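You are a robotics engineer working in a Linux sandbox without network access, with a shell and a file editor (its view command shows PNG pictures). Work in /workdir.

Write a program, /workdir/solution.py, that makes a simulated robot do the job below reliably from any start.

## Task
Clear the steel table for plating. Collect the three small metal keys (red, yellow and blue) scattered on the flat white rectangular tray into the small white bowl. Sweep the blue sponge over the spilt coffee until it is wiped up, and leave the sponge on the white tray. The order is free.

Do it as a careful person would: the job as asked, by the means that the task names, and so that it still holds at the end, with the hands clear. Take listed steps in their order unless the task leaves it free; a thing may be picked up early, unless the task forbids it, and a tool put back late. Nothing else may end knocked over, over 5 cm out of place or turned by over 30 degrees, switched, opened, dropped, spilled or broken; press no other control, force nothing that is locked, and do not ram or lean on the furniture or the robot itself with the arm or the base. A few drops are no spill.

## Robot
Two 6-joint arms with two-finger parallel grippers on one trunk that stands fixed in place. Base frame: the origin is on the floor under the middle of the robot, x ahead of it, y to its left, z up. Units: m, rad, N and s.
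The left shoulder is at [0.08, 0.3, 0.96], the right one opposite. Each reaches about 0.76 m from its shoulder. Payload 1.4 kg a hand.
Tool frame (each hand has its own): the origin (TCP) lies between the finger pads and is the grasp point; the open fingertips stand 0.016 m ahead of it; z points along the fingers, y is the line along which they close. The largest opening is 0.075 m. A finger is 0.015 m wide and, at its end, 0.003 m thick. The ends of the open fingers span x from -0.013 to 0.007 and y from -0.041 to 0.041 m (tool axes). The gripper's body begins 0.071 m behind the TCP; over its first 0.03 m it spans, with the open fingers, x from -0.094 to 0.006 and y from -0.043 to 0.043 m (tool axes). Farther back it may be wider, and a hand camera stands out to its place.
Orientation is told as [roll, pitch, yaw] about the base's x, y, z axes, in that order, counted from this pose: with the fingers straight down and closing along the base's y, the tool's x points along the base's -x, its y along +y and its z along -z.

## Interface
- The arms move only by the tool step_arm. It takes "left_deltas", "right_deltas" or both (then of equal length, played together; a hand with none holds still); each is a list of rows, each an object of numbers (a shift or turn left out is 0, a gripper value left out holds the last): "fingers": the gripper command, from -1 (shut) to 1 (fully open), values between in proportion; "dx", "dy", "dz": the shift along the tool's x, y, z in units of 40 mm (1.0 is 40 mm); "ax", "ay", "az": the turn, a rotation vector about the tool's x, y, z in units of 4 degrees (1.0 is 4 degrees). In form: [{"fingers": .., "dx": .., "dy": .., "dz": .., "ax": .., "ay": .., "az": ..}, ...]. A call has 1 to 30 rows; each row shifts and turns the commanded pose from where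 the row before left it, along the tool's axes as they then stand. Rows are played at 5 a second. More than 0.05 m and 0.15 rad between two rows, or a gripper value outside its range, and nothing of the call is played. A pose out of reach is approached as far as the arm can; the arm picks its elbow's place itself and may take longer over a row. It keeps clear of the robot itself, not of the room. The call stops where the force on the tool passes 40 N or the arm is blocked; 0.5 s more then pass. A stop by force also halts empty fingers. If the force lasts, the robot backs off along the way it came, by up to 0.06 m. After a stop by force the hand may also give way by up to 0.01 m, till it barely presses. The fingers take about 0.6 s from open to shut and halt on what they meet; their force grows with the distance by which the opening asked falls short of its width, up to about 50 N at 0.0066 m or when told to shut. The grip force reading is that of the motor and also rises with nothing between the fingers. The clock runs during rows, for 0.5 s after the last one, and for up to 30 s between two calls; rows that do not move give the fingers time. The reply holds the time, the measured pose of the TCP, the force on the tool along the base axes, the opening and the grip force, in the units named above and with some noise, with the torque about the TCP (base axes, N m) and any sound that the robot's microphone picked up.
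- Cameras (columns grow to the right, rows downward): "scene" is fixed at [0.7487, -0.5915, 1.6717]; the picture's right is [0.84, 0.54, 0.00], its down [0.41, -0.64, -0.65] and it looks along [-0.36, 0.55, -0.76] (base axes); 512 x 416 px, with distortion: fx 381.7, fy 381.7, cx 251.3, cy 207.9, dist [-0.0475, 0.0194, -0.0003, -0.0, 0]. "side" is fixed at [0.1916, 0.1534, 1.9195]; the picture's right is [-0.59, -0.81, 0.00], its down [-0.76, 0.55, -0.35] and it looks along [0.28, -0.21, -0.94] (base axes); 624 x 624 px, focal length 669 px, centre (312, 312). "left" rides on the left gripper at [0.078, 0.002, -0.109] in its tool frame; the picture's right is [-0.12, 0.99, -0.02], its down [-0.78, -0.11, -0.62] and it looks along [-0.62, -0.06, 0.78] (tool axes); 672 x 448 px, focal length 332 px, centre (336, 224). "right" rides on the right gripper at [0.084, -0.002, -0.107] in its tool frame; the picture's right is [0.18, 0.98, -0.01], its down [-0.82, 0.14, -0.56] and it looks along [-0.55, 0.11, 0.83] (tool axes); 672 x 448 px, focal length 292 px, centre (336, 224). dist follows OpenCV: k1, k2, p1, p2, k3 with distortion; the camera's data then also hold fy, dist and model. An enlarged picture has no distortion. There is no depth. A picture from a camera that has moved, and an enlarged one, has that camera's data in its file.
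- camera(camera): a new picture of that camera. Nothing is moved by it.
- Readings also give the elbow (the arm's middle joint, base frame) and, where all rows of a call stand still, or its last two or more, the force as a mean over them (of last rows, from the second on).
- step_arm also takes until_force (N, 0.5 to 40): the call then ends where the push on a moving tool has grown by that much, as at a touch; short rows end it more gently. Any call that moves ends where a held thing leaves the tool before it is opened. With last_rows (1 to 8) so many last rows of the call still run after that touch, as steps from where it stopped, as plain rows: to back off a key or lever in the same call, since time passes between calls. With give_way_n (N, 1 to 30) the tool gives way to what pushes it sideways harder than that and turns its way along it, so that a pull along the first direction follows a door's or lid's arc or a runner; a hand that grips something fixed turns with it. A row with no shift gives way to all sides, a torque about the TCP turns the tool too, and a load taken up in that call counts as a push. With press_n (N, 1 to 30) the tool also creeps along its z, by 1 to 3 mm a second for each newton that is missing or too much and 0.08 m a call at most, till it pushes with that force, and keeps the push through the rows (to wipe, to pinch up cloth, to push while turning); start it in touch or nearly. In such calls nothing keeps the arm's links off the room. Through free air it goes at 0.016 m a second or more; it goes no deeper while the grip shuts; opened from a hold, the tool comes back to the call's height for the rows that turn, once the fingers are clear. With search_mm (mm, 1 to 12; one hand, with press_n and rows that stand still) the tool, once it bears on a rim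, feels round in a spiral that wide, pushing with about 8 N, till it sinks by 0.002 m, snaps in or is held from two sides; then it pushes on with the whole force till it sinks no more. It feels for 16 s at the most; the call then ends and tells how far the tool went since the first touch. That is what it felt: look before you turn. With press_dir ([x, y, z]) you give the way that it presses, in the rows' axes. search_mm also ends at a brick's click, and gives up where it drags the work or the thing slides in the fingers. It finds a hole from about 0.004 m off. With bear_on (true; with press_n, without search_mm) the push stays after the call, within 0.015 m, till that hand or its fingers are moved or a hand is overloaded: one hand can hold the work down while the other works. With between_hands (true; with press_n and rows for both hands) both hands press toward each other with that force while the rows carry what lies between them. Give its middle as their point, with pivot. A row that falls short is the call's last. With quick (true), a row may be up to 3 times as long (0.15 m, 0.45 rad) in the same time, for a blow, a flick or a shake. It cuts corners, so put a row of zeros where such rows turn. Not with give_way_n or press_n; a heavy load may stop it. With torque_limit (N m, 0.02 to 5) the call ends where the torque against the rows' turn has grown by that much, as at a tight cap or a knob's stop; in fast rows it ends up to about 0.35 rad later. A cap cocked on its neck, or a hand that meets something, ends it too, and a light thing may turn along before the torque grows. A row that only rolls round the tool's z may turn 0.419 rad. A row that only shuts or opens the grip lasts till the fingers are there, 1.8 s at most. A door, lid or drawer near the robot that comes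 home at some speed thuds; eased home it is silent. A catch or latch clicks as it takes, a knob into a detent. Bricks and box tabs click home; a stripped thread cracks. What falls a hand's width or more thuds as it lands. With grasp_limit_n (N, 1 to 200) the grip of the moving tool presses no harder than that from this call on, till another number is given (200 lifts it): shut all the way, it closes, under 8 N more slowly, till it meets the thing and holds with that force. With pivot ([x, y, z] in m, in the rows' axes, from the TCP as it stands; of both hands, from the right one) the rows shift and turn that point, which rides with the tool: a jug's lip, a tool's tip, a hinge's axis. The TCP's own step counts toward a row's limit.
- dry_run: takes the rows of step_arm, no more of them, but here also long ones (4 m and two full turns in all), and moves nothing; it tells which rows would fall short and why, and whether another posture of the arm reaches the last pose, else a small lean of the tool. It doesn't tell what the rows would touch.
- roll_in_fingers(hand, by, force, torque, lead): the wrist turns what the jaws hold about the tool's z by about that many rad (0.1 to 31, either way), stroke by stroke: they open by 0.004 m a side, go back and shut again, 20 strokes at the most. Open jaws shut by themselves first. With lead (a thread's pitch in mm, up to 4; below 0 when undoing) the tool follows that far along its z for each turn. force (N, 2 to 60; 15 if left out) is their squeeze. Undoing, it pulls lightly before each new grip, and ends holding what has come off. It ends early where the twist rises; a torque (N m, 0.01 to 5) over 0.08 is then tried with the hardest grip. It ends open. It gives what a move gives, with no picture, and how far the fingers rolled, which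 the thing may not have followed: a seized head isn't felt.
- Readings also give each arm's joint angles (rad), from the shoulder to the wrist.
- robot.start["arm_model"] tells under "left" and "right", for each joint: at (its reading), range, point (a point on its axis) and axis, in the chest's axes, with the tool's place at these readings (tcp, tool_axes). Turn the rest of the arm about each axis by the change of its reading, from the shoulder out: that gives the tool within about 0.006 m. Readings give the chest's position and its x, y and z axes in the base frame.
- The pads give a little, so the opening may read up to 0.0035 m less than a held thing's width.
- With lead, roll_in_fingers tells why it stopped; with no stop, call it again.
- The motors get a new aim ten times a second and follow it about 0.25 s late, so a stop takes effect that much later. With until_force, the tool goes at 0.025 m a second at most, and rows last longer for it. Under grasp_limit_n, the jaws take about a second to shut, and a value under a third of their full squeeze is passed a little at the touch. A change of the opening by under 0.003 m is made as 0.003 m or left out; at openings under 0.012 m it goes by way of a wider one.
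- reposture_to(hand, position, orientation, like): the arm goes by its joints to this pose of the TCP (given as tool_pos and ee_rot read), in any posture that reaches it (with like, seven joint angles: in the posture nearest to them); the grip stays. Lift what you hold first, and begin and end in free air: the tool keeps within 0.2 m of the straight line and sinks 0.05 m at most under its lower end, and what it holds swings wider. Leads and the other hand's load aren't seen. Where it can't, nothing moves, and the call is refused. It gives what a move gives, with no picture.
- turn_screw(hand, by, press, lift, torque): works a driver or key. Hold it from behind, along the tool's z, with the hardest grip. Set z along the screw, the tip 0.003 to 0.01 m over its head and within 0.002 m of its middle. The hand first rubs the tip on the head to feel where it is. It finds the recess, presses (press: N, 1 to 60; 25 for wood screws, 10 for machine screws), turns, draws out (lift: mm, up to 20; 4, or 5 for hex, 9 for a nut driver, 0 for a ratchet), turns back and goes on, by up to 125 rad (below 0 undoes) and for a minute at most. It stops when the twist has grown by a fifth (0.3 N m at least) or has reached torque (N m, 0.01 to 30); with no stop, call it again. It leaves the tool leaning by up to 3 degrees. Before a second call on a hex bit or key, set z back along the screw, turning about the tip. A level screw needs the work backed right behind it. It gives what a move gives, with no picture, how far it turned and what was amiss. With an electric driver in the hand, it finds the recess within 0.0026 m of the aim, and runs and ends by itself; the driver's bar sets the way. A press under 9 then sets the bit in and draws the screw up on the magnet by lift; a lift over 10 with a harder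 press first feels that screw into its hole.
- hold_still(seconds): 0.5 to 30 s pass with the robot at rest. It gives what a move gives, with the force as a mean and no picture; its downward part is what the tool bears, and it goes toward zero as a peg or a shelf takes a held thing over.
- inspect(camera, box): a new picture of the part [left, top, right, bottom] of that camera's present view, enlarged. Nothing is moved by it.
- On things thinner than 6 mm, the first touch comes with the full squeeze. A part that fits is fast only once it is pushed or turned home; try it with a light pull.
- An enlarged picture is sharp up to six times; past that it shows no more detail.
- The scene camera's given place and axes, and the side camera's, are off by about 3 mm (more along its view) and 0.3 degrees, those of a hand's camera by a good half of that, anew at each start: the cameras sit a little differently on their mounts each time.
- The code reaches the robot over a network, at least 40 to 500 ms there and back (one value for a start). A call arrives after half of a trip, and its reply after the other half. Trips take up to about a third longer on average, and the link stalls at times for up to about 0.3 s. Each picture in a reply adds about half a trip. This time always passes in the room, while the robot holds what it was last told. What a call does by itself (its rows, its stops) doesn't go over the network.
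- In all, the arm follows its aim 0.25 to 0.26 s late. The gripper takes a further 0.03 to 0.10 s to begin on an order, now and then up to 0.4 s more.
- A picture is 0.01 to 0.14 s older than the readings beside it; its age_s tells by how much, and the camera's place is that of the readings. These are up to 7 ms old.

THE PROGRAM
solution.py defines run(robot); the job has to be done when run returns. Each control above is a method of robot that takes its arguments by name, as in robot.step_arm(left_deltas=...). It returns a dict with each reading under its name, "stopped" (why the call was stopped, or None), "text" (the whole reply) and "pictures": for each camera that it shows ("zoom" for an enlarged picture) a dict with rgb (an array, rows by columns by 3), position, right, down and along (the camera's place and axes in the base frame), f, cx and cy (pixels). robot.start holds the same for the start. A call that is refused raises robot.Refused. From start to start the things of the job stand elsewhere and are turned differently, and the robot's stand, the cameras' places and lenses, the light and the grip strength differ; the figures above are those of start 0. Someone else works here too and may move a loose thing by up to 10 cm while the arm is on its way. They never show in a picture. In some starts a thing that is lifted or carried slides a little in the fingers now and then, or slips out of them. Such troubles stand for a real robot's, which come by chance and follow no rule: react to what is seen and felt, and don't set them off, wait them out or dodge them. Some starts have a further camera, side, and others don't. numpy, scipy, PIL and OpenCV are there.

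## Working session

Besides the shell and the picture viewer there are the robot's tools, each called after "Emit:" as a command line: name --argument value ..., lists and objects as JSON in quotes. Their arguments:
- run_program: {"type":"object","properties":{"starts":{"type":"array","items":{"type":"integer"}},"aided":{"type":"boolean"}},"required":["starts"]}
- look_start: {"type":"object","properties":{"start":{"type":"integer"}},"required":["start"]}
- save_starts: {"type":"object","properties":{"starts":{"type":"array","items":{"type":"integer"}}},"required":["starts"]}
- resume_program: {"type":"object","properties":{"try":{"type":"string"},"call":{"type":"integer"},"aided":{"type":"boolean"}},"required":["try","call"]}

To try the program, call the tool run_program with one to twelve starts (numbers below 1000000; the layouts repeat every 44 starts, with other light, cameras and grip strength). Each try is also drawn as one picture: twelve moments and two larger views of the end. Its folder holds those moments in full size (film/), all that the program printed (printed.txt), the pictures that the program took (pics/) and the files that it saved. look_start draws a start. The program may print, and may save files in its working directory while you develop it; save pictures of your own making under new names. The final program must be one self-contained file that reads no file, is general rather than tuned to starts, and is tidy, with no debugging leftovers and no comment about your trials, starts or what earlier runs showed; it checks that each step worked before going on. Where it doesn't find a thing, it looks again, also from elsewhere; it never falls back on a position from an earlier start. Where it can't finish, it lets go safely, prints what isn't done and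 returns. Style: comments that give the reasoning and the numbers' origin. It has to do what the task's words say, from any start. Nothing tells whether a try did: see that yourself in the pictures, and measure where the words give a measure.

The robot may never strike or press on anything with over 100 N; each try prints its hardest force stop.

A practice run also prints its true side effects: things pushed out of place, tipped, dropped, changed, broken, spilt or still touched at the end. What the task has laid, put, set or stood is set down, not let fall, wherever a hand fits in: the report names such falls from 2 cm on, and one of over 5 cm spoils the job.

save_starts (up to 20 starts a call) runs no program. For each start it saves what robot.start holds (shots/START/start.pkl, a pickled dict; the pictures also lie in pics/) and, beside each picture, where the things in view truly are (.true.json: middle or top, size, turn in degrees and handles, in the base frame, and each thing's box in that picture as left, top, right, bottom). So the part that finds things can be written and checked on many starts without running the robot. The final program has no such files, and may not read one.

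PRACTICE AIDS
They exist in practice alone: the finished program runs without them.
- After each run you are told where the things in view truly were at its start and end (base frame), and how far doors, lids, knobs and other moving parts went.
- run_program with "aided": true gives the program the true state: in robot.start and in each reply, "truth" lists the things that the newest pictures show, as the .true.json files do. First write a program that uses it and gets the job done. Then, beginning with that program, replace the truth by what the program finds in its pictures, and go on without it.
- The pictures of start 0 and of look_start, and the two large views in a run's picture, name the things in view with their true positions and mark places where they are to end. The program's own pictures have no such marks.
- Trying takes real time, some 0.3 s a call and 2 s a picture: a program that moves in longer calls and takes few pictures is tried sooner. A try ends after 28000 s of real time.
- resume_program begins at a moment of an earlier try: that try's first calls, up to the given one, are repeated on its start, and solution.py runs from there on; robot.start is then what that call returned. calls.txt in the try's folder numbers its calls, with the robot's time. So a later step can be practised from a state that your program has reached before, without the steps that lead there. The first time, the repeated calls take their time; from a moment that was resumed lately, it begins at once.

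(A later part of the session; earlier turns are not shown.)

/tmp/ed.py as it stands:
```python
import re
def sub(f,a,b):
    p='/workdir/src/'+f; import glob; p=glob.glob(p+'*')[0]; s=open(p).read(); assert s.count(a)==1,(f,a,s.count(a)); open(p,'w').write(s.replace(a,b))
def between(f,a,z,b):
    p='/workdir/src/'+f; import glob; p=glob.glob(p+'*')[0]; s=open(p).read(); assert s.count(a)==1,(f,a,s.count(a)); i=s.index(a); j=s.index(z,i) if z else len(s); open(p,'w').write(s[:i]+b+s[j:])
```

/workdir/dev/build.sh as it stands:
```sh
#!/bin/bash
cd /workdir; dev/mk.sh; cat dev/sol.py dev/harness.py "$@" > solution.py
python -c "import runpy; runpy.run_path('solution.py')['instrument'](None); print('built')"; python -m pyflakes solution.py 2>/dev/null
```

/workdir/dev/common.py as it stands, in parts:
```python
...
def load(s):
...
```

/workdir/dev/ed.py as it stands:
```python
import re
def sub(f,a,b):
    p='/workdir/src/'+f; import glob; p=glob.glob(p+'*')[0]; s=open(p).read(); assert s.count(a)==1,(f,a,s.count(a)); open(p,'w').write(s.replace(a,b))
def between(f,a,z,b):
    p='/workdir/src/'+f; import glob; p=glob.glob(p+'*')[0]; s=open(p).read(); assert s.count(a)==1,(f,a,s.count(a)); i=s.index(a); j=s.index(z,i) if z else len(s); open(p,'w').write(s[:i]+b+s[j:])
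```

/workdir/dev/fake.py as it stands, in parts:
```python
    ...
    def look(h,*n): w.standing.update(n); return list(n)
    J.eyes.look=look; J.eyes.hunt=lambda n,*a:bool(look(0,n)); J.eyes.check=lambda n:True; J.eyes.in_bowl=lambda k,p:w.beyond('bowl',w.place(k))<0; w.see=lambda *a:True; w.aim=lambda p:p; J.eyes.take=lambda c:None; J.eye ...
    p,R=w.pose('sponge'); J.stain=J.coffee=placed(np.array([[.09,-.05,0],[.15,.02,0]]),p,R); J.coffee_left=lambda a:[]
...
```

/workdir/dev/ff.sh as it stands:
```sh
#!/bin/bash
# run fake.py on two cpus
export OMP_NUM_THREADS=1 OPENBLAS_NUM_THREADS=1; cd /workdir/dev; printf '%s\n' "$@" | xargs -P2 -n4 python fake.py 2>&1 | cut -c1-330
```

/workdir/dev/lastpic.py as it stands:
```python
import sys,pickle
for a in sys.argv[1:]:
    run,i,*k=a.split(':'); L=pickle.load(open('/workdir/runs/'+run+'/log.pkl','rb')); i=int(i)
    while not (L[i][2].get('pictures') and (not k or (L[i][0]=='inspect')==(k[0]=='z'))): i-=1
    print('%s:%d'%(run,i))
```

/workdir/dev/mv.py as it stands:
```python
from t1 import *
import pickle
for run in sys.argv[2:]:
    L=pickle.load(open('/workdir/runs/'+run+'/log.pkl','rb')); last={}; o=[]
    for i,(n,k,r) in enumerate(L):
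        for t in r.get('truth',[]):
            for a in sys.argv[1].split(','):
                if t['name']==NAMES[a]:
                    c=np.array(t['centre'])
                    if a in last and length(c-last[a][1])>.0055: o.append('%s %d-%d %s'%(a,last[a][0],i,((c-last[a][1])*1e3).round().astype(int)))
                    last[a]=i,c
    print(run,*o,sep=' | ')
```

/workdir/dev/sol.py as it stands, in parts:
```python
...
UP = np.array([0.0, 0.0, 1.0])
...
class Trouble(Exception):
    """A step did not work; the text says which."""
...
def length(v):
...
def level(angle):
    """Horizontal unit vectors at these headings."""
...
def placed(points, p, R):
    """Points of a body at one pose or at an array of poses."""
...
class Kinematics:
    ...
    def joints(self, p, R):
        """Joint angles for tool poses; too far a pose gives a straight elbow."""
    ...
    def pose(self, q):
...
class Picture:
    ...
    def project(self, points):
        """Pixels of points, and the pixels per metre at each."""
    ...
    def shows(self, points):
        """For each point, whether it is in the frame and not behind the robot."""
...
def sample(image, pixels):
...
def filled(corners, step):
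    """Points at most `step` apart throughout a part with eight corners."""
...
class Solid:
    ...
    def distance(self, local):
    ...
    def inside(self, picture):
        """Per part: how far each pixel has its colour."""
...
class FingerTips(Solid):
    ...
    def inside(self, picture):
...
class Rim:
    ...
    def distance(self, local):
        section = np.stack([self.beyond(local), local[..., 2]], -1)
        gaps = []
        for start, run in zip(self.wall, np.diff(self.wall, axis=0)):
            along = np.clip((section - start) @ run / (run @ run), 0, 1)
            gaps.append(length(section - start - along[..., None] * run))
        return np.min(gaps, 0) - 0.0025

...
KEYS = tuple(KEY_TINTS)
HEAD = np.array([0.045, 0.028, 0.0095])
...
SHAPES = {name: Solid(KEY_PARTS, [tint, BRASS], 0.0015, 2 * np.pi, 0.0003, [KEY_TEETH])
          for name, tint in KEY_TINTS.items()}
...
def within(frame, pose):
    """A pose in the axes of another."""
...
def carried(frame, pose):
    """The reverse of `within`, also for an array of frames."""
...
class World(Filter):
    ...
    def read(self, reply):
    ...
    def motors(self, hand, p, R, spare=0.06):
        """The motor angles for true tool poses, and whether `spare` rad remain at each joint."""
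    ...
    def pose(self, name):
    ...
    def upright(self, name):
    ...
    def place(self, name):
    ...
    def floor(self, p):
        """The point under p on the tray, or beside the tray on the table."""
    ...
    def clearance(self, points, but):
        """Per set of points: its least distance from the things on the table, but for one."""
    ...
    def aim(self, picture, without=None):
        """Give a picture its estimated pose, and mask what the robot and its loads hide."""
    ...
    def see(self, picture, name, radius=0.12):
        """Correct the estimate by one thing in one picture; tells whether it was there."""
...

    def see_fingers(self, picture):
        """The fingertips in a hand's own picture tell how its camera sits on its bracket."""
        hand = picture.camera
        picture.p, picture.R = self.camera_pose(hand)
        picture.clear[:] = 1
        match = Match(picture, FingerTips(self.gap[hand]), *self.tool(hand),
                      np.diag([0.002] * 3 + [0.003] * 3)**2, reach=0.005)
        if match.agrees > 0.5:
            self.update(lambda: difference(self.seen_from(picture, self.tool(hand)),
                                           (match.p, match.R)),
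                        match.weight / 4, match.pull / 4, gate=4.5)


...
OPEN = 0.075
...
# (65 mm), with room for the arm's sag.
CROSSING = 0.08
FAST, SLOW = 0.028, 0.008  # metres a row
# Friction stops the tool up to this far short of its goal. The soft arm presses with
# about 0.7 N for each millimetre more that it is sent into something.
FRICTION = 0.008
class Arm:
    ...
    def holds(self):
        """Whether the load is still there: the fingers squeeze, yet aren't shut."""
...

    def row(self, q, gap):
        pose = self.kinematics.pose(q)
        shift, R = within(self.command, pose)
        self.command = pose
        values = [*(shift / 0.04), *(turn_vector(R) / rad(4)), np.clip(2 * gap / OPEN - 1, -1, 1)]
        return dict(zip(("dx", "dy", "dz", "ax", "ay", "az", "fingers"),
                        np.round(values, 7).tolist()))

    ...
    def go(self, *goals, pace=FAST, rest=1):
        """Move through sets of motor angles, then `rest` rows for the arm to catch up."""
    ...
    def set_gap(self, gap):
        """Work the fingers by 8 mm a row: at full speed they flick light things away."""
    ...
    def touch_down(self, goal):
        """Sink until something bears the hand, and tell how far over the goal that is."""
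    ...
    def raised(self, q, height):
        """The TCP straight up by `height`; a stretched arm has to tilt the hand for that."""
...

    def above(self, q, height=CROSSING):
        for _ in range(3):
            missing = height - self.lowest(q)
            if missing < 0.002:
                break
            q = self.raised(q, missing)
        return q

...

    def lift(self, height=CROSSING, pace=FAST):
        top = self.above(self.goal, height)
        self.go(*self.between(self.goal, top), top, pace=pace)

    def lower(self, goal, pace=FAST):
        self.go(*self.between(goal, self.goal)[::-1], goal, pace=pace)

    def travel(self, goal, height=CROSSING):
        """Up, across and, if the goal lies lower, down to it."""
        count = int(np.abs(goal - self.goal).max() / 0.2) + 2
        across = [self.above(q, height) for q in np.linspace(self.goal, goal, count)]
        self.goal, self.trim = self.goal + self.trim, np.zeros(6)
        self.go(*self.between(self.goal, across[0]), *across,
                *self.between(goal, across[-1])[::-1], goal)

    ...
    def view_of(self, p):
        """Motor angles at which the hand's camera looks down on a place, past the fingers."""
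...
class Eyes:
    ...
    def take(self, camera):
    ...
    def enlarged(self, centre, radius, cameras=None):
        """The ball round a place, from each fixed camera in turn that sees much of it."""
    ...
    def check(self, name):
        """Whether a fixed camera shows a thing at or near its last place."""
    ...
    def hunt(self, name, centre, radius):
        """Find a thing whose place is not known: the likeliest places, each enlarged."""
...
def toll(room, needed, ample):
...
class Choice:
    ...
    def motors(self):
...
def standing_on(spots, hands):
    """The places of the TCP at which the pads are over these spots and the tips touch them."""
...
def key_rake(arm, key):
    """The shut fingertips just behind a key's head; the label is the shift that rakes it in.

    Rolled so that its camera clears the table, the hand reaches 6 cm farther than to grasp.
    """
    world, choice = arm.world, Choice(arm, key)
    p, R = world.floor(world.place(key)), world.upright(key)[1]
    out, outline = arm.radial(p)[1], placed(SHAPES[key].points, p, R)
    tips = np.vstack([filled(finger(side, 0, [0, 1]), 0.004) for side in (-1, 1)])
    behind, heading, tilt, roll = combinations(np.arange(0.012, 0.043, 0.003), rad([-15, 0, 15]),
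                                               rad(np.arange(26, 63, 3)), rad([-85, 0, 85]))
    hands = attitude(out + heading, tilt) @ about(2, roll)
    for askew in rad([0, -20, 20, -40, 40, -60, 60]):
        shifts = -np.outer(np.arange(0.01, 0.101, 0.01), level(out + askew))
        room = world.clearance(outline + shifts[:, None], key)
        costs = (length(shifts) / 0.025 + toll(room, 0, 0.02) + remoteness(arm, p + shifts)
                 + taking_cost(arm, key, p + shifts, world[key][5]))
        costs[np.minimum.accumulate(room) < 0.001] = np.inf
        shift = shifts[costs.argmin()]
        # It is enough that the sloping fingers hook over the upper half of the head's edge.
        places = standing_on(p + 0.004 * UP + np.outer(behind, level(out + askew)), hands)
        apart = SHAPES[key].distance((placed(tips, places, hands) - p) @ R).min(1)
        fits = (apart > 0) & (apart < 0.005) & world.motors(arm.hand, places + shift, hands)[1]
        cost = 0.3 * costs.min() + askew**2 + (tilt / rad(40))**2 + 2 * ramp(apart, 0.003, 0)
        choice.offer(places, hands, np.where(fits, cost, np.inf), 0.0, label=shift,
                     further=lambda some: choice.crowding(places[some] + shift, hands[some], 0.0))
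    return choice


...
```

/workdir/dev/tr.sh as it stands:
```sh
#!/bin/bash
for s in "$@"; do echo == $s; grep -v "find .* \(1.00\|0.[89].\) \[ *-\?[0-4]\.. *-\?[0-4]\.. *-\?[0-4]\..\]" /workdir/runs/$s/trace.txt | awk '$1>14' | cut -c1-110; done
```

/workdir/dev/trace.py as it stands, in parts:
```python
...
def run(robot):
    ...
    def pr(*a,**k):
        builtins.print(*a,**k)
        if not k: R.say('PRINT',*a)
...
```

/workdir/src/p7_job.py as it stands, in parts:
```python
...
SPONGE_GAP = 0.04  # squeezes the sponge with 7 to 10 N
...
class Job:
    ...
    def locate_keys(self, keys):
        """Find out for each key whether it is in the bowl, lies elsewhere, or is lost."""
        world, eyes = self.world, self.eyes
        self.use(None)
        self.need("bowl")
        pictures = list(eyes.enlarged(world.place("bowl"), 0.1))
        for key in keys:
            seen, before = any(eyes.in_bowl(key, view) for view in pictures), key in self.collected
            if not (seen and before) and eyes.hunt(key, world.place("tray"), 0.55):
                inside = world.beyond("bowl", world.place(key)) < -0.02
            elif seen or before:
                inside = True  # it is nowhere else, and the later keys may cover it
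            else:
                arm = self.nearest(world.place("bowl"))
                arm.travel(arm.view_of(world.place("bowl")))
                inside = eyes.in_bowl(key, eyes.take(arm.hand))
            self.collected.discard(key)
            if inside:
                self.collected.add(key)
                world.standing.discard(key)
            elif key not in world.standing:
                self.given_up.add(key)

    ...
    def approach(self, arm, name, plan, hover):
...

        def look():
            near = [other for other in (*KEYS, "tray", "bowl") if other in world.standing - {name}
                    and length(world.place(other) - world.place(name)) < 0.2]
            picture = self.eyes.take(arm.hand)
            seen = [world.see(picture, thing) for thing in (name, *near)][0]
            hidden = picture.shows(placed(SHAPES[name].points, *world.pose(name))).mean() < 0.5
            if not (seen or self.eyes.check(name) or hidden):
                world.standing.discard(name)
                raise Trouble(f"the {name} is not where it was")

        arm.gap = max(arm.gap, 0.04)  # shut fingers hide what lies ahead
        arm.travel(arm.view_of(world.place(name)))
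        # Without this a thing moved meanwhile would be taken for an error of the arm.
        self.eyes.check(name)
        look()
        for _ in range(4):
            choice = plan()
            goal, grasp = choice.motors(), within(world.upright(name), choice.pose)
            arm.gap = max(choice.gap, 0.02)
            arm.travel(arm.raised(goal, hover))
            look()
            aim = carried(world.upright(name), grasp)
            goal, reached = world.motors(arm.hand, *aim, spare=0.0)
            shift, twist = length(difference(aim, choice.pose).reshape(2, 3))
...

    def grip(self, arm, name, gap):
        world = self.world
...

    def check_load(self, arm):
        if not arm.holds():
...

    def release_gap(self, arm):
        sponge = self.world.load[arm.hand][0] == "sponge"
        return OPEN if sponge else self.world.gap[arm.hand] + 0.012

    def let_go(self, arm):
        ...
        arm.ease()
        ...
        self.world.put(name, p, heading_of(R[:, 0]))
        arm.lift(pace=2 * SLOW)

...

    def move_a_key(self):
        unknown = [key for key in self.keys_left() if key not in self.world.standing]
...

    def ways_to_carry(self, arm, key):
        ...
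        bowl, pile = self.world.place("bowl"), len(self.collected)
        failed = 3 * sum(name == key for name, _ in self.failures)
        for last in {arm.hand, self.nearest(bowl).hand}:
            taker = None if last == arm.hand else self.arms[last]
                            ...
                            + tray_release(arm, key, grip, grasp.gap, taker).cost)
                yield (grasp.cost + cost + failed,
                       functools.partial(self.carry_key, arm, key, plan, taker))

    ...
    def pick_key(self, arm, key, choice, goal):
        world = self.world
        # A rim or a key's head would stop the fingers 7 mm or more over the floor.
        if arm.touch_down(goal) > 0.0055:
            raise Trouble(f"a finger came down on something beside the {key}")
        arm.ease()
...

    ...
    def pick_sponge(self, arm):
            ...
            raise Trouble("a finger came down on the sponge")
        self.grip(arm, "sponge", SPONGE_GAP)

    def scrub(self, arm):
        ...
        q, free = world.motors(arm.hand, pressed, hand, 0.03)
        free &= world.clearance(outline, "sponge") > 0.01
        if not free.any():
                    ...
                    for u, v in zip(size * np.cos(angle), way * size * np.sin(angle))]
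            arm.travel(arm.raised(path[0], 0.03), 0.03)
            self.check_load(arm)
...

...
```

```bash
cd /workdir/dev; cat > /tmp/x.py <<'E'
from ed import *
sub('p2','''        section = np.stack([self.beyond(local), local[..., 2]], -1)
''','''        """The room under a flaring wall counts as wall, since the hand comes from above."""
        beyond = self.beyond(local)
        section = np.stack([beyond, np.maximum(local[..., 2], np.interp(beyond, *self.wall.T))], -1)
''')
sub('p3','''    def see_fingers(''','''    def gone(self, picture, name):
        """Whether a picture shows the place of a key or the sponge, and not its colour there."""
        points = placed(filled(SHAPES[name].parts[0][0], 0.005), *self.pose(name))
        shown = self.aim(picture).shows(points)
        tint = sample(SHAPES[name].inside(picture)[0], picture.project(points)[0][None])[0]
        return shown.mean() > 0.4 and tint[shown].mean() < 0.3

    def see_fingers(''')
between('p7','        def look():','            aim = carried(','''        def look():
            near = [other for other in (*KEYS, "tray", "bowl") if other in world.standing - {name}
                    and length(world.place(other) - world.place(name)) < 0.2]
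            picture = self.eyes.take(arm.hand)
            seen = [world.see(picture, thing) for thing in (name, *near)][0]
            # From low down, a finger or a rim may hide too much of the outline for a match.
            if not (seen or self.eyes.check(name)) and world.gone(picture, name):
                world.standing.discard(name)
                raise Trouble(f"the {name} is not where it was")

        arm.gap = max(arm.gap, 0.04)  # shut fingers hide what lies ahead
        arm.travel(arm.view_of(world.place(name)))
        # Without this a thing moved meanwhile would be taken for an error of the arm.
        self.eyes.check(name)
        look()
        for _ in range(4):
            choice = plan()
            goal, grasp = choice.motors(), within(world.upright(name), choice.pose)
            arm.gap = max(choice.gap, 0.02)
            arm.travel(arm.raised(goal, hover))
            look()
''')
# rake
sub('p6','''        costs[np.minimum.accumulate(room) < 0.001] = np.inf
''','''        # The key may have to come clear of a neighbour first, but it can't pass through one.
        costs[np.cumsum((room < 0.001) & (length(shifts) > HEAD[1])) > 0] = np.inf
''')
between('p6','        places = standing_on(p + 0.004 * UP','        cost = 0.3 * costs','''        spots = p + 0.004 * UP + np.outer(behind, level(out + askew))
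        places = standing_on(spots, hands)
        apart = SHAPES[key].distance((placed(tips, places, hands) - p) @ R).min(1)
        fits = (apart > 0) & (apart < 0.005) & world.motors(arm.hand, places + shift, hands)[1]
        # Fingers that begin beyond the rim would rake in the tray as well.
        fits &= world.beyond("tray", spots) * world.beyond("tray", p + shift) > 0
''')
sub('p6','toll(room, 0, 0.02)','toll(room, 0.001, 0.02)')
sub('p7','world.clearance(outline, "sponge") > 0.01','world.clearance(outline, "sponge") > 0.003')
# crossing heights
sub('p4','''CROSSING = 0.08
''','''CROSSING = 0.08
# The sponge has only the tray's rim to cross. From so low it can't land on its side.
SPONGE_CROSSING = 0.04
''')
sub('p4','''    def above(self, q, height=CROSSING):
''','''    def above(self, q):
        height = SPONGE_CROSSING if self.has_sponge() else CROSSING
''')
sub('p4','''    def row(self''','''    def has_sponge(self):
        return self.hand in self.world.load and self.world.load[self.hand][0] == "sponge"

    def row(self''')
sub('p4','''    def lift(self, height=CROSSING, pace=FAST):
        top = self.above(self.goal, height)
        self.go(*self.between(self.goal, top), top, pace=pace)

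    def lower(self, goal, pace=FAST):''','''    def lift(self):
        top = self.above(self.goal)
        self.go(*self.between(self.goal, top), top, pace=2 * SLOW)

    def lower(self, goal, pace):''')
sub('p4','def travel(self, goal, height=CROSSING)','def travel(self, goal)')
sub('p4','self.above(q, height) for q','self.above(q) for q')
p='/workdir/src/p7_job.py'; s=open(p).read(); s=s.replace('arm.lift(pace=2 * SLOW)','arm.lift()'); open(p,'w').write(s)
sub('p7','arm.travel(arm.raised(path[0], 0.03), 0.03)','arm.travel(arm.raised(path[0], 0.03))')
sub('p7','''        sponge = self.world.load[arm.hand][0] == "sponge"
        return OPEN if sponge else''','''        return OPEN if arm.has_sponge() else''')
between('p7','    def grip(self','    def check_load','''    def grip(self, arm, name, *gaps):
        """Shut the fingers to each gap in turn, until they hold the thing."""
        world = self.world
        world.load[arm.hand] = name, within(arm.pose(), world.upright(name))
        world.standing.discard(name)
        arm.source = world.joints[arm.hand]
        for gap in gaps:
            arm.set_gap(gap)
            if arm.holds():
                return
        raise Trouble(f"the fingers missed the {name}")

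''')
sub('p7','''        self.grip(arm, "sponge", SPONGE_GAP)
''','''        self.grip(arm, "sponge", SPONGE_GAP, SPONGE_GAP / 2)  # on its side it is half as wide
        arm.lift()
''')
sub('p7','''        # A rim or a key's head would stop the fingers 7 mm or more over the floor.
        if arm.touch_down(goal) > 0.0055:
''','''        # A rim or a key's head would stop the fingers 7 mm or more over the floor. If that
        # isn't the first trouble with this key, it may be lying on top of that very thing.
        if arm.touch_down(goal) > (0.0055 if self.tries_at(key) == 1 else 0.012):
''')
sub('p7','''        failed = 3 * sum(name == key for name, _ in self.failures)
''','')
sub('p7','grasp.cost + cost + failed,','grasp.cost + cost + 3 * self.tries_at(key),')
sub('p7','''    def move_a_key(''','''    def tries_at(self, key):
        return sum(name == key for name, _ in self.failures)

    def move_a_key(''')
sub('p7','''        pictures = list(eyes.enlarged(world.place("bowl"), 0.1))
        for key in keys:''','''        pictures = list(eyes.enlarged(world.place("bowl"), 0.1))
        # A key is on the tray or has fallen on its way to the bowl.
        middle = (2 * world.place("tray") + world.place("bowl")) / 3
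        for key in keys:''')
sub('p7','eyes.hunt(key, world.place("tray"), 0.55)','eyes.hunt(key, middle, 0.35)')
E
PYTHONPATH=. python /tmp/x.py; ./mk.sh; sed -i 's/w.see=lambda \*a:True;/w.see=lambda *a:True; w.gone=lambda *a:False;/' fake.py; ./ff.sh $(seq 0 19) $(seq 21 31) 100001 100003 100012 100016 101016 100022 100026 109026 101027 > /tmp/ff.txt; grep -c . /tmp/ff.txt; grep "Not\|Setb\|Error\|^1[0-9]\{5\}" /tmp/ff.txt | cut -c1-200; grep -o ">B [0-9]*,[0-9]*" /tmp/ff.txt | cut -d, -f2 | sort -n | tail -12 | tr '\n' ' '
```

```text
40
100001 Ry g1 c2.1 t30 >B 8,44,s25| Rr g13 c3.6 t43 >B 8,51,s12| Rb RAKE 80 c3.9| Rb g3 c1.3 t40 >B 0,47,s10| Ls g c1.8 t43 >T 18| 216s+14
100003 Rb g9 c2.7 t35 >B 8,33,s10| Rr g1 c3.3 t45 >B 0,35,s10| Ly RAKE 100 c5.5| Ry g9 c2.6 t35 >B 0,42,s10| Ls g c0.4 t35 >T 35| 208s+10
100012 Ry g0 c0.7 t18 >B 0,28,s8| Rb g5 c1.6 t35 >B 0,35,s0| Rr RAKE 40 c8.4| Rr g9 c2.4 t30 >B 0,42,s5| Ls g c0.6 t40 >T 33| 203s+15
100016 Ry g10 c2.7 t38 >B 8,38,s17| Rr g15 c5.9 t45 >B 8,40,s5| Rb RAKE 100 c10.6| Rb g9 c2.4 t38 >B 8,42,s17| Ls g c1.0 t43 >T 24| 203s+11
101016 Ry g10 c2.7 t38 >B 8,38,s17| Rr g15 c5.9 t45 >B 8,40,s5| Rb RAKE 100 c14.3| Rb g7 c2.4 t43 >B 0,42,s2| Ls g c1.0 t43 >T 24| 203s+11
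100022 Rb g4 c1.2 t40 >B 0,28,s0| Ry g6 c1.5 t33 >B 0,35,s8| Lr RAKE 100 c8.4| Lr g12 c4.4 t38 >T 32| Rr g0 c0.5 t30 >B 8,42,s0| Ls g c0.4 t30 >T 35| 243s+11
100026 Rb g1 c1.5 t45 >B 8,44,s16| Ry g5 c2.8 t45 >B 8,45,s19| Rr RAKE 80 c11.4| Rr g6 c2.0 t43 >B 8,52,s13| Ls g c1.7 t45 >T 22| 208s+10
109026 Ry g5 c2.8 t45 >B 8,44,s19| Lr g2 c1.4 t43 >T 22| Rr g6 c1.5 t40 >B 8,55,s15| Rb RAKE 40 c16.8| Rb g14 c6.2 t48 >B 0,47,s7| Ls g c1.7 t45 >T 22| 240s+14
101027 Rr g13 c4.7 t45 >B 0,44,s0| Lb g0 c0.7 t38 >T 17| Rb g17 c5.6 t43 >B 8,35,s15| Ly RAKE 100 c8.3| Ly g8 c2.3 t43 >T 22| Ry g12 c3.9 t43 >B 8,42,s3| Ls g c0.4 t35 >T 26| 271s+24
45 47 47 47 47 47 51 51 52 52 52 55 
```

```bash
cd /workdir; sed -i 's/builtins.print(\*a,\*\*k)/builtins.print(*[str(x).replace("Setback: the ","")[:48] for x in a],**k,**({} if k else dict(end=" "))) if not k else builtins.print(*a,**k)/' dev/trace.py; dev/build.sh dev/trace.py dev/exp_slip.py
```

```text
built
```

Emit:
run_program --starts '[48,54,58,63,56,68]' --aided true

```text
start 48: the program ran to its end; ended at 516 s after 249 calls; force stops 1, the hardest at 40 N; side effects: none; picture: runs/016_start48/film.png
truly, at the start (base frame, m): van key middle [0.508, 0.001, 0.881], turned 15.0 degrees; soup bowl middle [0.492, -0.263, 0.901], turned 88.0 degrees; gas key middle [0.463, -0.076, 0.881], turned -179.0 degrees; gate key middle [0.528, -0.105, 0.881], turned 15.0 degrees; blue sponge middle [0.494, 0.332, 0.891]; flat white tray middle [0.524, -0.026, 0.879], turned 6.0 degrees; dinner plate middle [0.581, -0.467, 0.888], turned -64.0 degrees; dinner plate middle [0.581, -0.467, 0.882], turned -64.0 degrees; dinner plate middle [0.581, -0.467, 0.895], turned -64.0 degrees; dinner plate middle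 [0.581, -0.467, 0.901], turned -64.0 degrees; dinner plate middle [0.581, -0.467, 0.908], turned -64.0 degrees; dinner plate middle [0.581, -0.467, 0.914], turned -64.0 degrees; plating table left drawer middle [0.594, -0.191, 0.735], slid to 0.0 (shut 0.0, open 0.4)
truly, at the end (base frame, m): van key middle [0.486, -0.278, 0.908], turned -148.0 degrees; soup bowl middle [0.494, -0.275, 0.901], turned 92.0 degrees; gas key middle [0.487, -0.26, 0.897], turned -93.0 degrees; gate key middle [0.501, -0.274, 0.89], turned -80.0 degrees; blue sponge middle [0.533, -0.032, 0.895]; flat white tray middle [0.538, -0.024, 0.879], turned 8.0 degrees; dinner plate middle [0.581, -0.467, 0.914], turned -64.0 degrees; dinner plate middle [0.581, -0.467, 0.908], turned -64.0 degrees; dinner plate middle [0.581, -0.467, 0.901], turned -64.0 degrees; dinner plate middle [0.581, -0.467, 0.895], turned -64.0 degrees; dinner plate middle [0.581, -0.467, 0.888], turned -64.0 degrees; dinner plate middle [0.581, -0.467, 0.882], turned -64.0 degrees; plating table left drawer middle [0.594, -0.191, 0.735], slid to 0.0 (shut 0.0, open 0.4)
truly, parts that move: plating table left drawer slides from 0 (shut) to 400 (open) mm: 0 at the start, 0 to 0 on the way, 0 at the end
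yellow key has slipped out. blue key has slipped out. red key has slipped out. right arm stopped in row 5 (right hand): the for sponge has slipped out. Done.

start 54: the program ran to its end; ended at 776 s after 446 calls; force stops 0; side effects: none; picture: runs/016_start54/film.png
truly, at the start (base frame, m): van key middle [0.602, -0.065, 0.884], turned -14.0 degrees; soup bowl middle [0.553, -0.224, 0.904], turned -88.0 degrees; gas key middle [0.582, 0.053, 0.884], turned -176.0 degrees; gate key middle [0.553, -0.018, 0.884], turned -173.0 degrees; blue sponge middle [0.484, 0.29, 0.893]; flat white tray middle [0.604, 0.015, 0.881], turned 2.0 degrees; plating table left drawer middle [0.557, -0.237, 0.737], slid to 0.0 (shut 0.0, open 0.4); dinner plate middle [0.549, -0.535, 0.891], turned -131.0 degrees; dinner plate middle [0.549, -0.535, 0.884], turned -131.0 degrees; dinner plate middle [0.549, -0.535, 0.897], turned -131.0 degrees; dinner plate middle [0.549, -0.535, 0.904], turned -131.0 degrees; dinner plate middle [0.549, -0.535, 0.91], turned -131.0 degrees; dinner plate middle [0.549, -0.535, 0.916], turned -131.0 degrees
truly, at the end (base frame, m): van key middle [0.618, -0.168, 0.88], turned -117.0 degrees; soup bowl middle [0.553, -0.224, 0.904], turned -88.0 degrees; gas key middle [0.549, -0.223, 0.891], turned -82.0 degrees; gate key middle [0.557, -0.228, 0.898], turned -173.0 degrees; blue sponge middle [0.594, 0.033, 0.914]; flat white tray middle [0.605, 0.017, 0.881], turned 2.0 degrees; dinner plate middle [0.549, -0.535, 0.916], turned -131.0 degrees; dinner plate middle [0.549, -0.535, 0.91], turned -131.0 degrees; dinner plate middle [0.549, -0.535, 0.904], turned -131.0 degrees; dinner plate middle [0.549,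 -0.535, 0.897], turned -131.0 degrees; dinner plate middle [0.549, -0.535, 0.891], turned -131.0 degrees; dinner plate middle [0.549, -0.535, 0.884], turned -131.0 degrees; plating table left drawer middle [0.557, -0.237, 0.737], slid to 0.0 (shut 0.0, open 0.4)
truly, parts that move: plating table left drawer slides from 0 (shut) to 400 (open) mm: 0 at the start, 0 to 0 on the way, 0 at the end
red key is not where it was. blue key has slipped out. red key has slipped out. yellow key has slipped out. red key is not where it was. red key is not where it was. red key is not where it was. red key is not where it was. red key is not where it was. red key is not where it was. red key is not where it was. red key is not where it was. sponge has slipped out. red key is not where it was. red key is not where it was. red key is not where it was. red key is not where it was. red key is not where it was. red key is not where it was. Not done: the red key is not in the bowl.

start 58: the program ran to its end; ended at 553 s after 304 calls; force stops 0; side effects: none; picture: runs/016_start58/film.png
truly, at the start (base frame, m): van key middle [0.511, 0.047, 0.884], turned -15.0 degrees; soup bowl middle [0.54, -0.289, 0.904], turned -64.0 degrees; gas key middle [0.465, -0.023, 0.884], turned -3.0 degrees; gate key middle [0.526, -0.062, 0.884], turned -28.0 degrees; blue sponge middle [0.495, 0.287, 0.893]; flat white tray middle [0.534, 0.007, 0.882], turned -5.0 degrees; plating table left drawer middle [0.546, -0.243, 0.737], slid to 0.0 (shut 0.0, open 0.4); dinner plate middle [0.583, -0.518, 0.884], turned -31.0 degrees; dinner plate middle [0.583, -0.518, 0.891], turned -31.0 degrees; dinner plate middle [0.583, -0.518, 0.897], turned -31.0 degrees;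 dinner plate middle [0.583, -0.518, 0.904], turned -31.0 degrees; dinner plate middle [0.583, -0.518, 0.91], turned -31.0 degrees; dinner plate middle [0.583, -0.518, 0.917], turned -31.0 degrees; onion middle [0.376, 0.572, 0.54], turned -135.0 degrees
truly, at the end (base frame, m): van key middle [0.615, -0.193, 0.89], turned 2.0 degrees; soup bowl middle [0.614, -0.277, 0.904], turned -64.0 degrees; gas key middle [0.608, -0.279, 0.901], turned 169.0 degrees; gate key middle [0.612, -0.284, 0.893], turned 159.0 degrees; blue sponge middle [0.551, 0.014, 0.915]; flat white tray middle [0.54, 0.006, 0.882], turned -5.0 degrees; dinner plate middle [0.583, -0.518, 0.917], turned -31.0 degrees; dinner plate middle [0.583, -0.518, 0.91], turned -31.0 degrees; dinner plate middle [0.583, -0.518, 0.904], turned -31.0 degrees; plating table left drawer middle [0.546, -0.243, 0.737], slid to 0.0 (shut 0.0, open 0.4); dinner plate middle [0.583, -0.518, 0.897], turned -31.0 degrees; dinner plate middle [0.583, -0.518, 0.891], turned -31.0 degrees; dinner plate middle [0.583, -0.518, 0.884], turned -31.0 degrees
truly, parts that move: plating table left drawer slides from 0 (shut) to 400 (open) mm: 0 at the start, 0 to 0 on the way, 0 at the end
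blue key has slipped out. red key has slipped out. yellow key has slipped out. sponge has slipped out. Not done: the red key is not in the bowl.

start 63: the program ran to its end; ended at 526 s after 229 calls; force stops 0; side effects: none; picture: runs/016_start63/film.png
truly, at the start (base frame, m): van key middle [0.53, -0.184, 0.879], turned -15.0 degrees; soup bowl middle [0.645, -0.443, 0.898], turned 174.0 degrees; gas key middle [0.495, -0.147, 0.879], turned -23.0 degrees; gate key middle [0.564, -0.067, 0.879], turned 37.0 degrees; blue sponge middle [0.536, 0.176, 0.888]; flat white tray middle [0.561, -0.114, 0.876], turned -21.0 degrees; plating table left drawer middle [0.526, -0.356, 0.732], slid to 0.0 (shut 0.0, open 0.4); dinner plate middle [0.51, -0.66, 0.885], turned -72.0 degrees; dinner plate middle [0.51, -0.66, 0.892], turned -72.0 degrees; dinner plate middle [0.51, -0.66, 0.879], turned -72.0 degrees; dinner plate middle [0.51, -0.66, 0.898], turned -72.0 degrees; dinner plate middle [0.51, -0.66, 0.905], turned -72.0 degrees; dinner plate middle [0.51, -0.66, 0.911], turned -72.0 degrees; onion middle [0.451, 0.473, 0.535], turned -142.0 degrees
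truly, at the end (base frame, m): van key middle [0.632, -0.385, 0.886], turned -100.0 degrees; soup bowl middle [0.624, -0.384, 0.898], turned 171.0 degrees; gas key middle [0.628, -0.385, 0.895], turned -99.0 degrees; gate key middle [0.619, -0.38, 0.907], turned 176.0 degrees; blue sponge middle [0.572, -0.117, 0.892]; flat white tray middle [0.567, -0.115, 0.876], turned -19.0 degrees; plating table left drawer middle [0.526, -0.356, 0.732], slid to 0.0 (shut 0.0, open 0.4); dinner plate middle [0.51, -0.66, 0.911], turned -72.0 degrees; dinner plate middle [0.51, -0.66, 0.905], turned -72.0 degrees; dinner plate middle [0.51, -0.66, 0.898], turned -72.0 degrees; dinner plate middle [0.51, -0.66, 0.892], turned -72.0 degrees; dinner plate middle [0.51, -0.66, 0.885], turned -72.0 degrees; dinner plate middle [0.51, -0.66, 0.879], turned -72.0 degrees
truly, parts that move: plating table left drawer slides from 0 (shut) to 400 (open) mm: 0 at the start, 0 to 0 on the way, 0 at the end
yellow key has slipped out. red key has slipped out. blue key has slipped out. sponge has slipped out. Done.

start 56: the program ran to its end; ended at 508 s after 230 calls; force stops 0; side effects: none; picture: runs/016_start56/film.png
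truly, at the start (base frame, m): van key middle [0.547, -0.085, 0.887], turned -6.0 degrees; soup bowl middle [0.522, -0.249, 0.906], turned 79.0 degrees; gas key middle [0.485, -0.027, 0.887], turned 0.0 degrees; gate key middle [0.531, 0.025, 0.887], turned 177.0 degrees; blue sponge middle [0.516, 0.326, 0.896]; flat white tray middle [0.54, -0.012, 0.884], turned 5.0 degrees; plating table left drawer middle [0.552, -0.203, 0.74], slid to 0.061 (shut 0.0, open 0.4); spoon middle [0.571, -0.194, 0.709], turned -86.0 degrees; spoon middle [0.624, -0.19, 0.709], turned -86.0 degrees; dinner plate middle [0.635, -0.521, 0.887], turned -30.0 degrees; dinner plate middle [0.635, -0.521, 0.893], turned -30.0 degrees; dinner plate middle [0.635, -0.521, 0.9], turned -30.0 degrees; dinner plate middle [0.635, -0.521, 0.906], turned -30.0 degrees; dinner plate middle [0.635, -0.521, 0.913], turned -30.0 degrees; dinner plate middle [0.635, -0.521, 0.919], turned -30.0 degrees; onion middle [0.371, 0.564, 0.543], turned -128.0 degrees
truly, at the end (base frame, m): van key middle [0.527, -0.263, 0.896], turned -86.0 degrees; soup bowl middle [0.528, -0.262, 0.906], turned 83.0 degrees; gas key middle [0.506, -0.09, 0.887], turned 13.0 degrees; gate key middle [0.528, -0.263, 0.912], turned -174.0 degrees; blue sponge middle [0.571, 0.007, 0.9]; flat white tray middle [0.568, 0.006, 0.884], turned 13.0 degrees; spoon middle [0.473, -0.204, 0.709], turned -85.0 degrees; plating table left drawer middle [0.552, -0.203, 0.74], slid to 0.061 (shut 0.0, open 0.4); spoon middle [0.521, -0.199, 0.709], turned -87.0 degrees; dinner plate middle [0.635, -0.521, 0.919], turned -30.0 degrees; dinner plate middle [0.635, -0.521, 0.913], turned -30.0 degrees; dinner plate middle [0.635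, -0.521, 0.906], turned -30.0 degrees; dinner plate middle [0.635, -0.521, 0.9], turned -30.0 degrees; dinner plate middle [0.635, -0.521, 0.893], turned -30.0 degrees; dinner plate middle [0.635, -0.521, 0.887], turned -30.0 degrees; spoon middle [0.571, -0.194, 0.709], turned -86.0 degrees
truly, parts that move: plating table left drawer slides from 0 (shut) to 400 (open) mm: 61 at the start, 61 to 61 on the way, 61 at the end
yellow key has slipped out. blue key has slipped out. red key has slipped out. right hand has no free pose for the yellow key. sponge has slipped out. Not done: the yellow key is not in the bowl.

start 68: the program ran to its end; ended at 482 s after 250 calls; force stops 0; side effects: none; picture: runs/016_start68/film.png
truly, at the start (base frame, m): van key middle [0.635, -0.051, 0.898], turned 158.0 degrees; soup bowl middle [0.669, -0.312, 0.917], turned -91.0 degrees; gas key middle [0.624, -0.145, 0.898], turned -16.0 degrees; gate key middle [0.584, -0.097, 0.898], turned 174.0 degrees; blue sponge middle [0.594, 0.204, 0.907]; flat white tray middle [0.643, -0.064, 0.895], turned -9.0 degrees; plating table left drawer middle [0.59, -0.328, 0.751], slid to 0.0 (shut 0.0, open 0.4); dinner plate middle [0.599, -0.575, 0.898], turned -142.0 degrees; dinner plate middle [0.599, -0.575, 0.904], turned -142.0 degrees; dinner plate middle [0.599, -0.575, 0.911], turned -142.0 degrees; dinner plate middle [0.599, -0.575, 0.917], turned -142.0 degrees; dinner plate middle [0.599, -0.575, 0.924], turned -142.0 degrees; dinner plate middle [0.599, -0.575, 0.93], turned -142.0 degrees; onion middle [0.488, 0.533, 0.554], turned -144.0 degrees; onion middle [0.581, 0.519, 0.554], turned 178.0 degrees
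truly, at the end (base frame, m): van key middle [0.683, -0.237, 0.894], turned 106.0 degrees; soup bowl middle [0.669, -0.312, 0.917], turned -91.0 degrees; gas key middle [0.665, -0.228, 0.899], turned 126.0 degrees; gate key middle [0.663, -0.316, 0.905], turned 131.0 degrees; blue sponge middle [0.649, -0.011, 0.911]; flat white tray middle [0.649, -0.064, 0.895], turned -9.0 degrees; plating table left drawer middle [0.59, -0.328, 0.751], slid to 0.0 (shut 0.0, open 0.4); dinner plate middle [0.599, -0.575, 0.93], turned -142.0 degrees; dinner plate middle [0.599, -0.575, 0.924], turned -142.0 degrees; dinner plate middle [0.599, -0.575, 0.917], turned -142.0 degrees; dinner plate middle [0.599, -0.575, 0.911], turned -142.0 degrees; dinner plate middle [0.599, -0.575, 0.904], turned -142.0 degrees; dinner plate middle [0.599, -0.575, 0.898], turned -142.0 degrees
truly, parts that move: plating table left drawer slides from 0 (shut) to 400 (open) mm: 0 at the start, 0 to 0 on the way, 0 at the end
yellow key has slipped out. blue key has slipped out. red key has slipped out. sponge has slipped out. sponge has slipped out. Not done: the red key is not in the bowl; the ye
```

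```bash
cd /workdir/dev; python mv.py tray,bowl 016_start56 016_start48 016_start58 016_start63 | cut -c1-250; n=$(grep "not where" ../runs/016_start54/trace.txt | sed -n 3p | cut -d' ' -f1); awk -v n=$n '$1>=n-8 && $1<=n' ../runs/016_start54/trace.txt | cut -c1-70; ./tr.sh 016_start48 | grep -B3 "arm stopped" | cut -c1-100; ./tr.sh 016_start56 | grep "approach\|PRINT\|rake" | cut -c1-70; r(){ grep -m1 review ../runs/016_start$1/trace.txt | cut -d' ' -f1; }; python lg.py 3 400 $(python lastpic.py 016_start54:$n:h 016_start54:$((n-4)):z 016_start58:$(($(r 58)+3)):z 016_start68:$(($(r 68)+3)):z 016_start68:$(($(r 68)+4)):z 016_start56:230:z)
```

```text
016_start56 | tray 78-79 [22 20  0] | bowl 80-81 [  4 -10  -4]
016_start48 | bowl 100-101 [ 0 -7  0]
016_start58 | bowl 24-25 [74 12  0]
016_start63 | bowl 24-25 [-22  61   0]
134   in_bowl red key scene False
134   in_bowl red key side False
136    put red key [ 607.9 -142.7  880.3] 
137    find side red key 1.00 [0.8 0.5 0.1]
137    put red key [ 608.6 -142.1  876.4] 
137 hunt red key True
137 rake_key cpu 74
139    find scene red key -- 
140    find right red key -- 
140    find right tray 1.00 [ 0.2  0.6 -0.8]
140    find right bowl -- 
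141    find scene red key -- 
141 PRINT Setback: the red key is not where it was.
141 clear_hands cpu 76
114   settled r r 0.454 tilt 22 lag [-0.3 -1.4  2.7] low 20.6 gap 64.8 F 0
114 approach right red key cost 9.5 ('red key', 12) 0.065
115   touch 2.2 r r 0.454 tilt 22 lag [-0.3 -0.2  5.2] low 1.9 gap 64.8 F 0
116 PRINT Setback: the right arm stopped in row 5 (right hand): the force on the tool passed its lim
20 approach right yellow key cost 0.7 ('yellow key', 0) 0.042
24 PRINT Setback: the yellow key has slipped out.
38 approach right blue key cost 1.7 ('blue key', 5) 0.052
42 PRINT Setback: the blue key has slipped out.
56 approach right red key cost 6.1 ('red key', 14) 0.034
60 PRINT Setback: the red key has slipped out.
70 PRINT Setback: the right hand has no free pose for the yellow key.
77 approach right red key cost 4.2 ('red key', 3) 0.046
97 approach right blue key cost 5.8 ('blue key', 18) 0.059
122 approach left sponge cost 0.6 None 0.075
157 PRINT Setback: the sponge has slipped out.
169 approach left sponge cost 0.5 None 0.075
230 PRINT Not done: the yellow key is not in the bowl.
6
```

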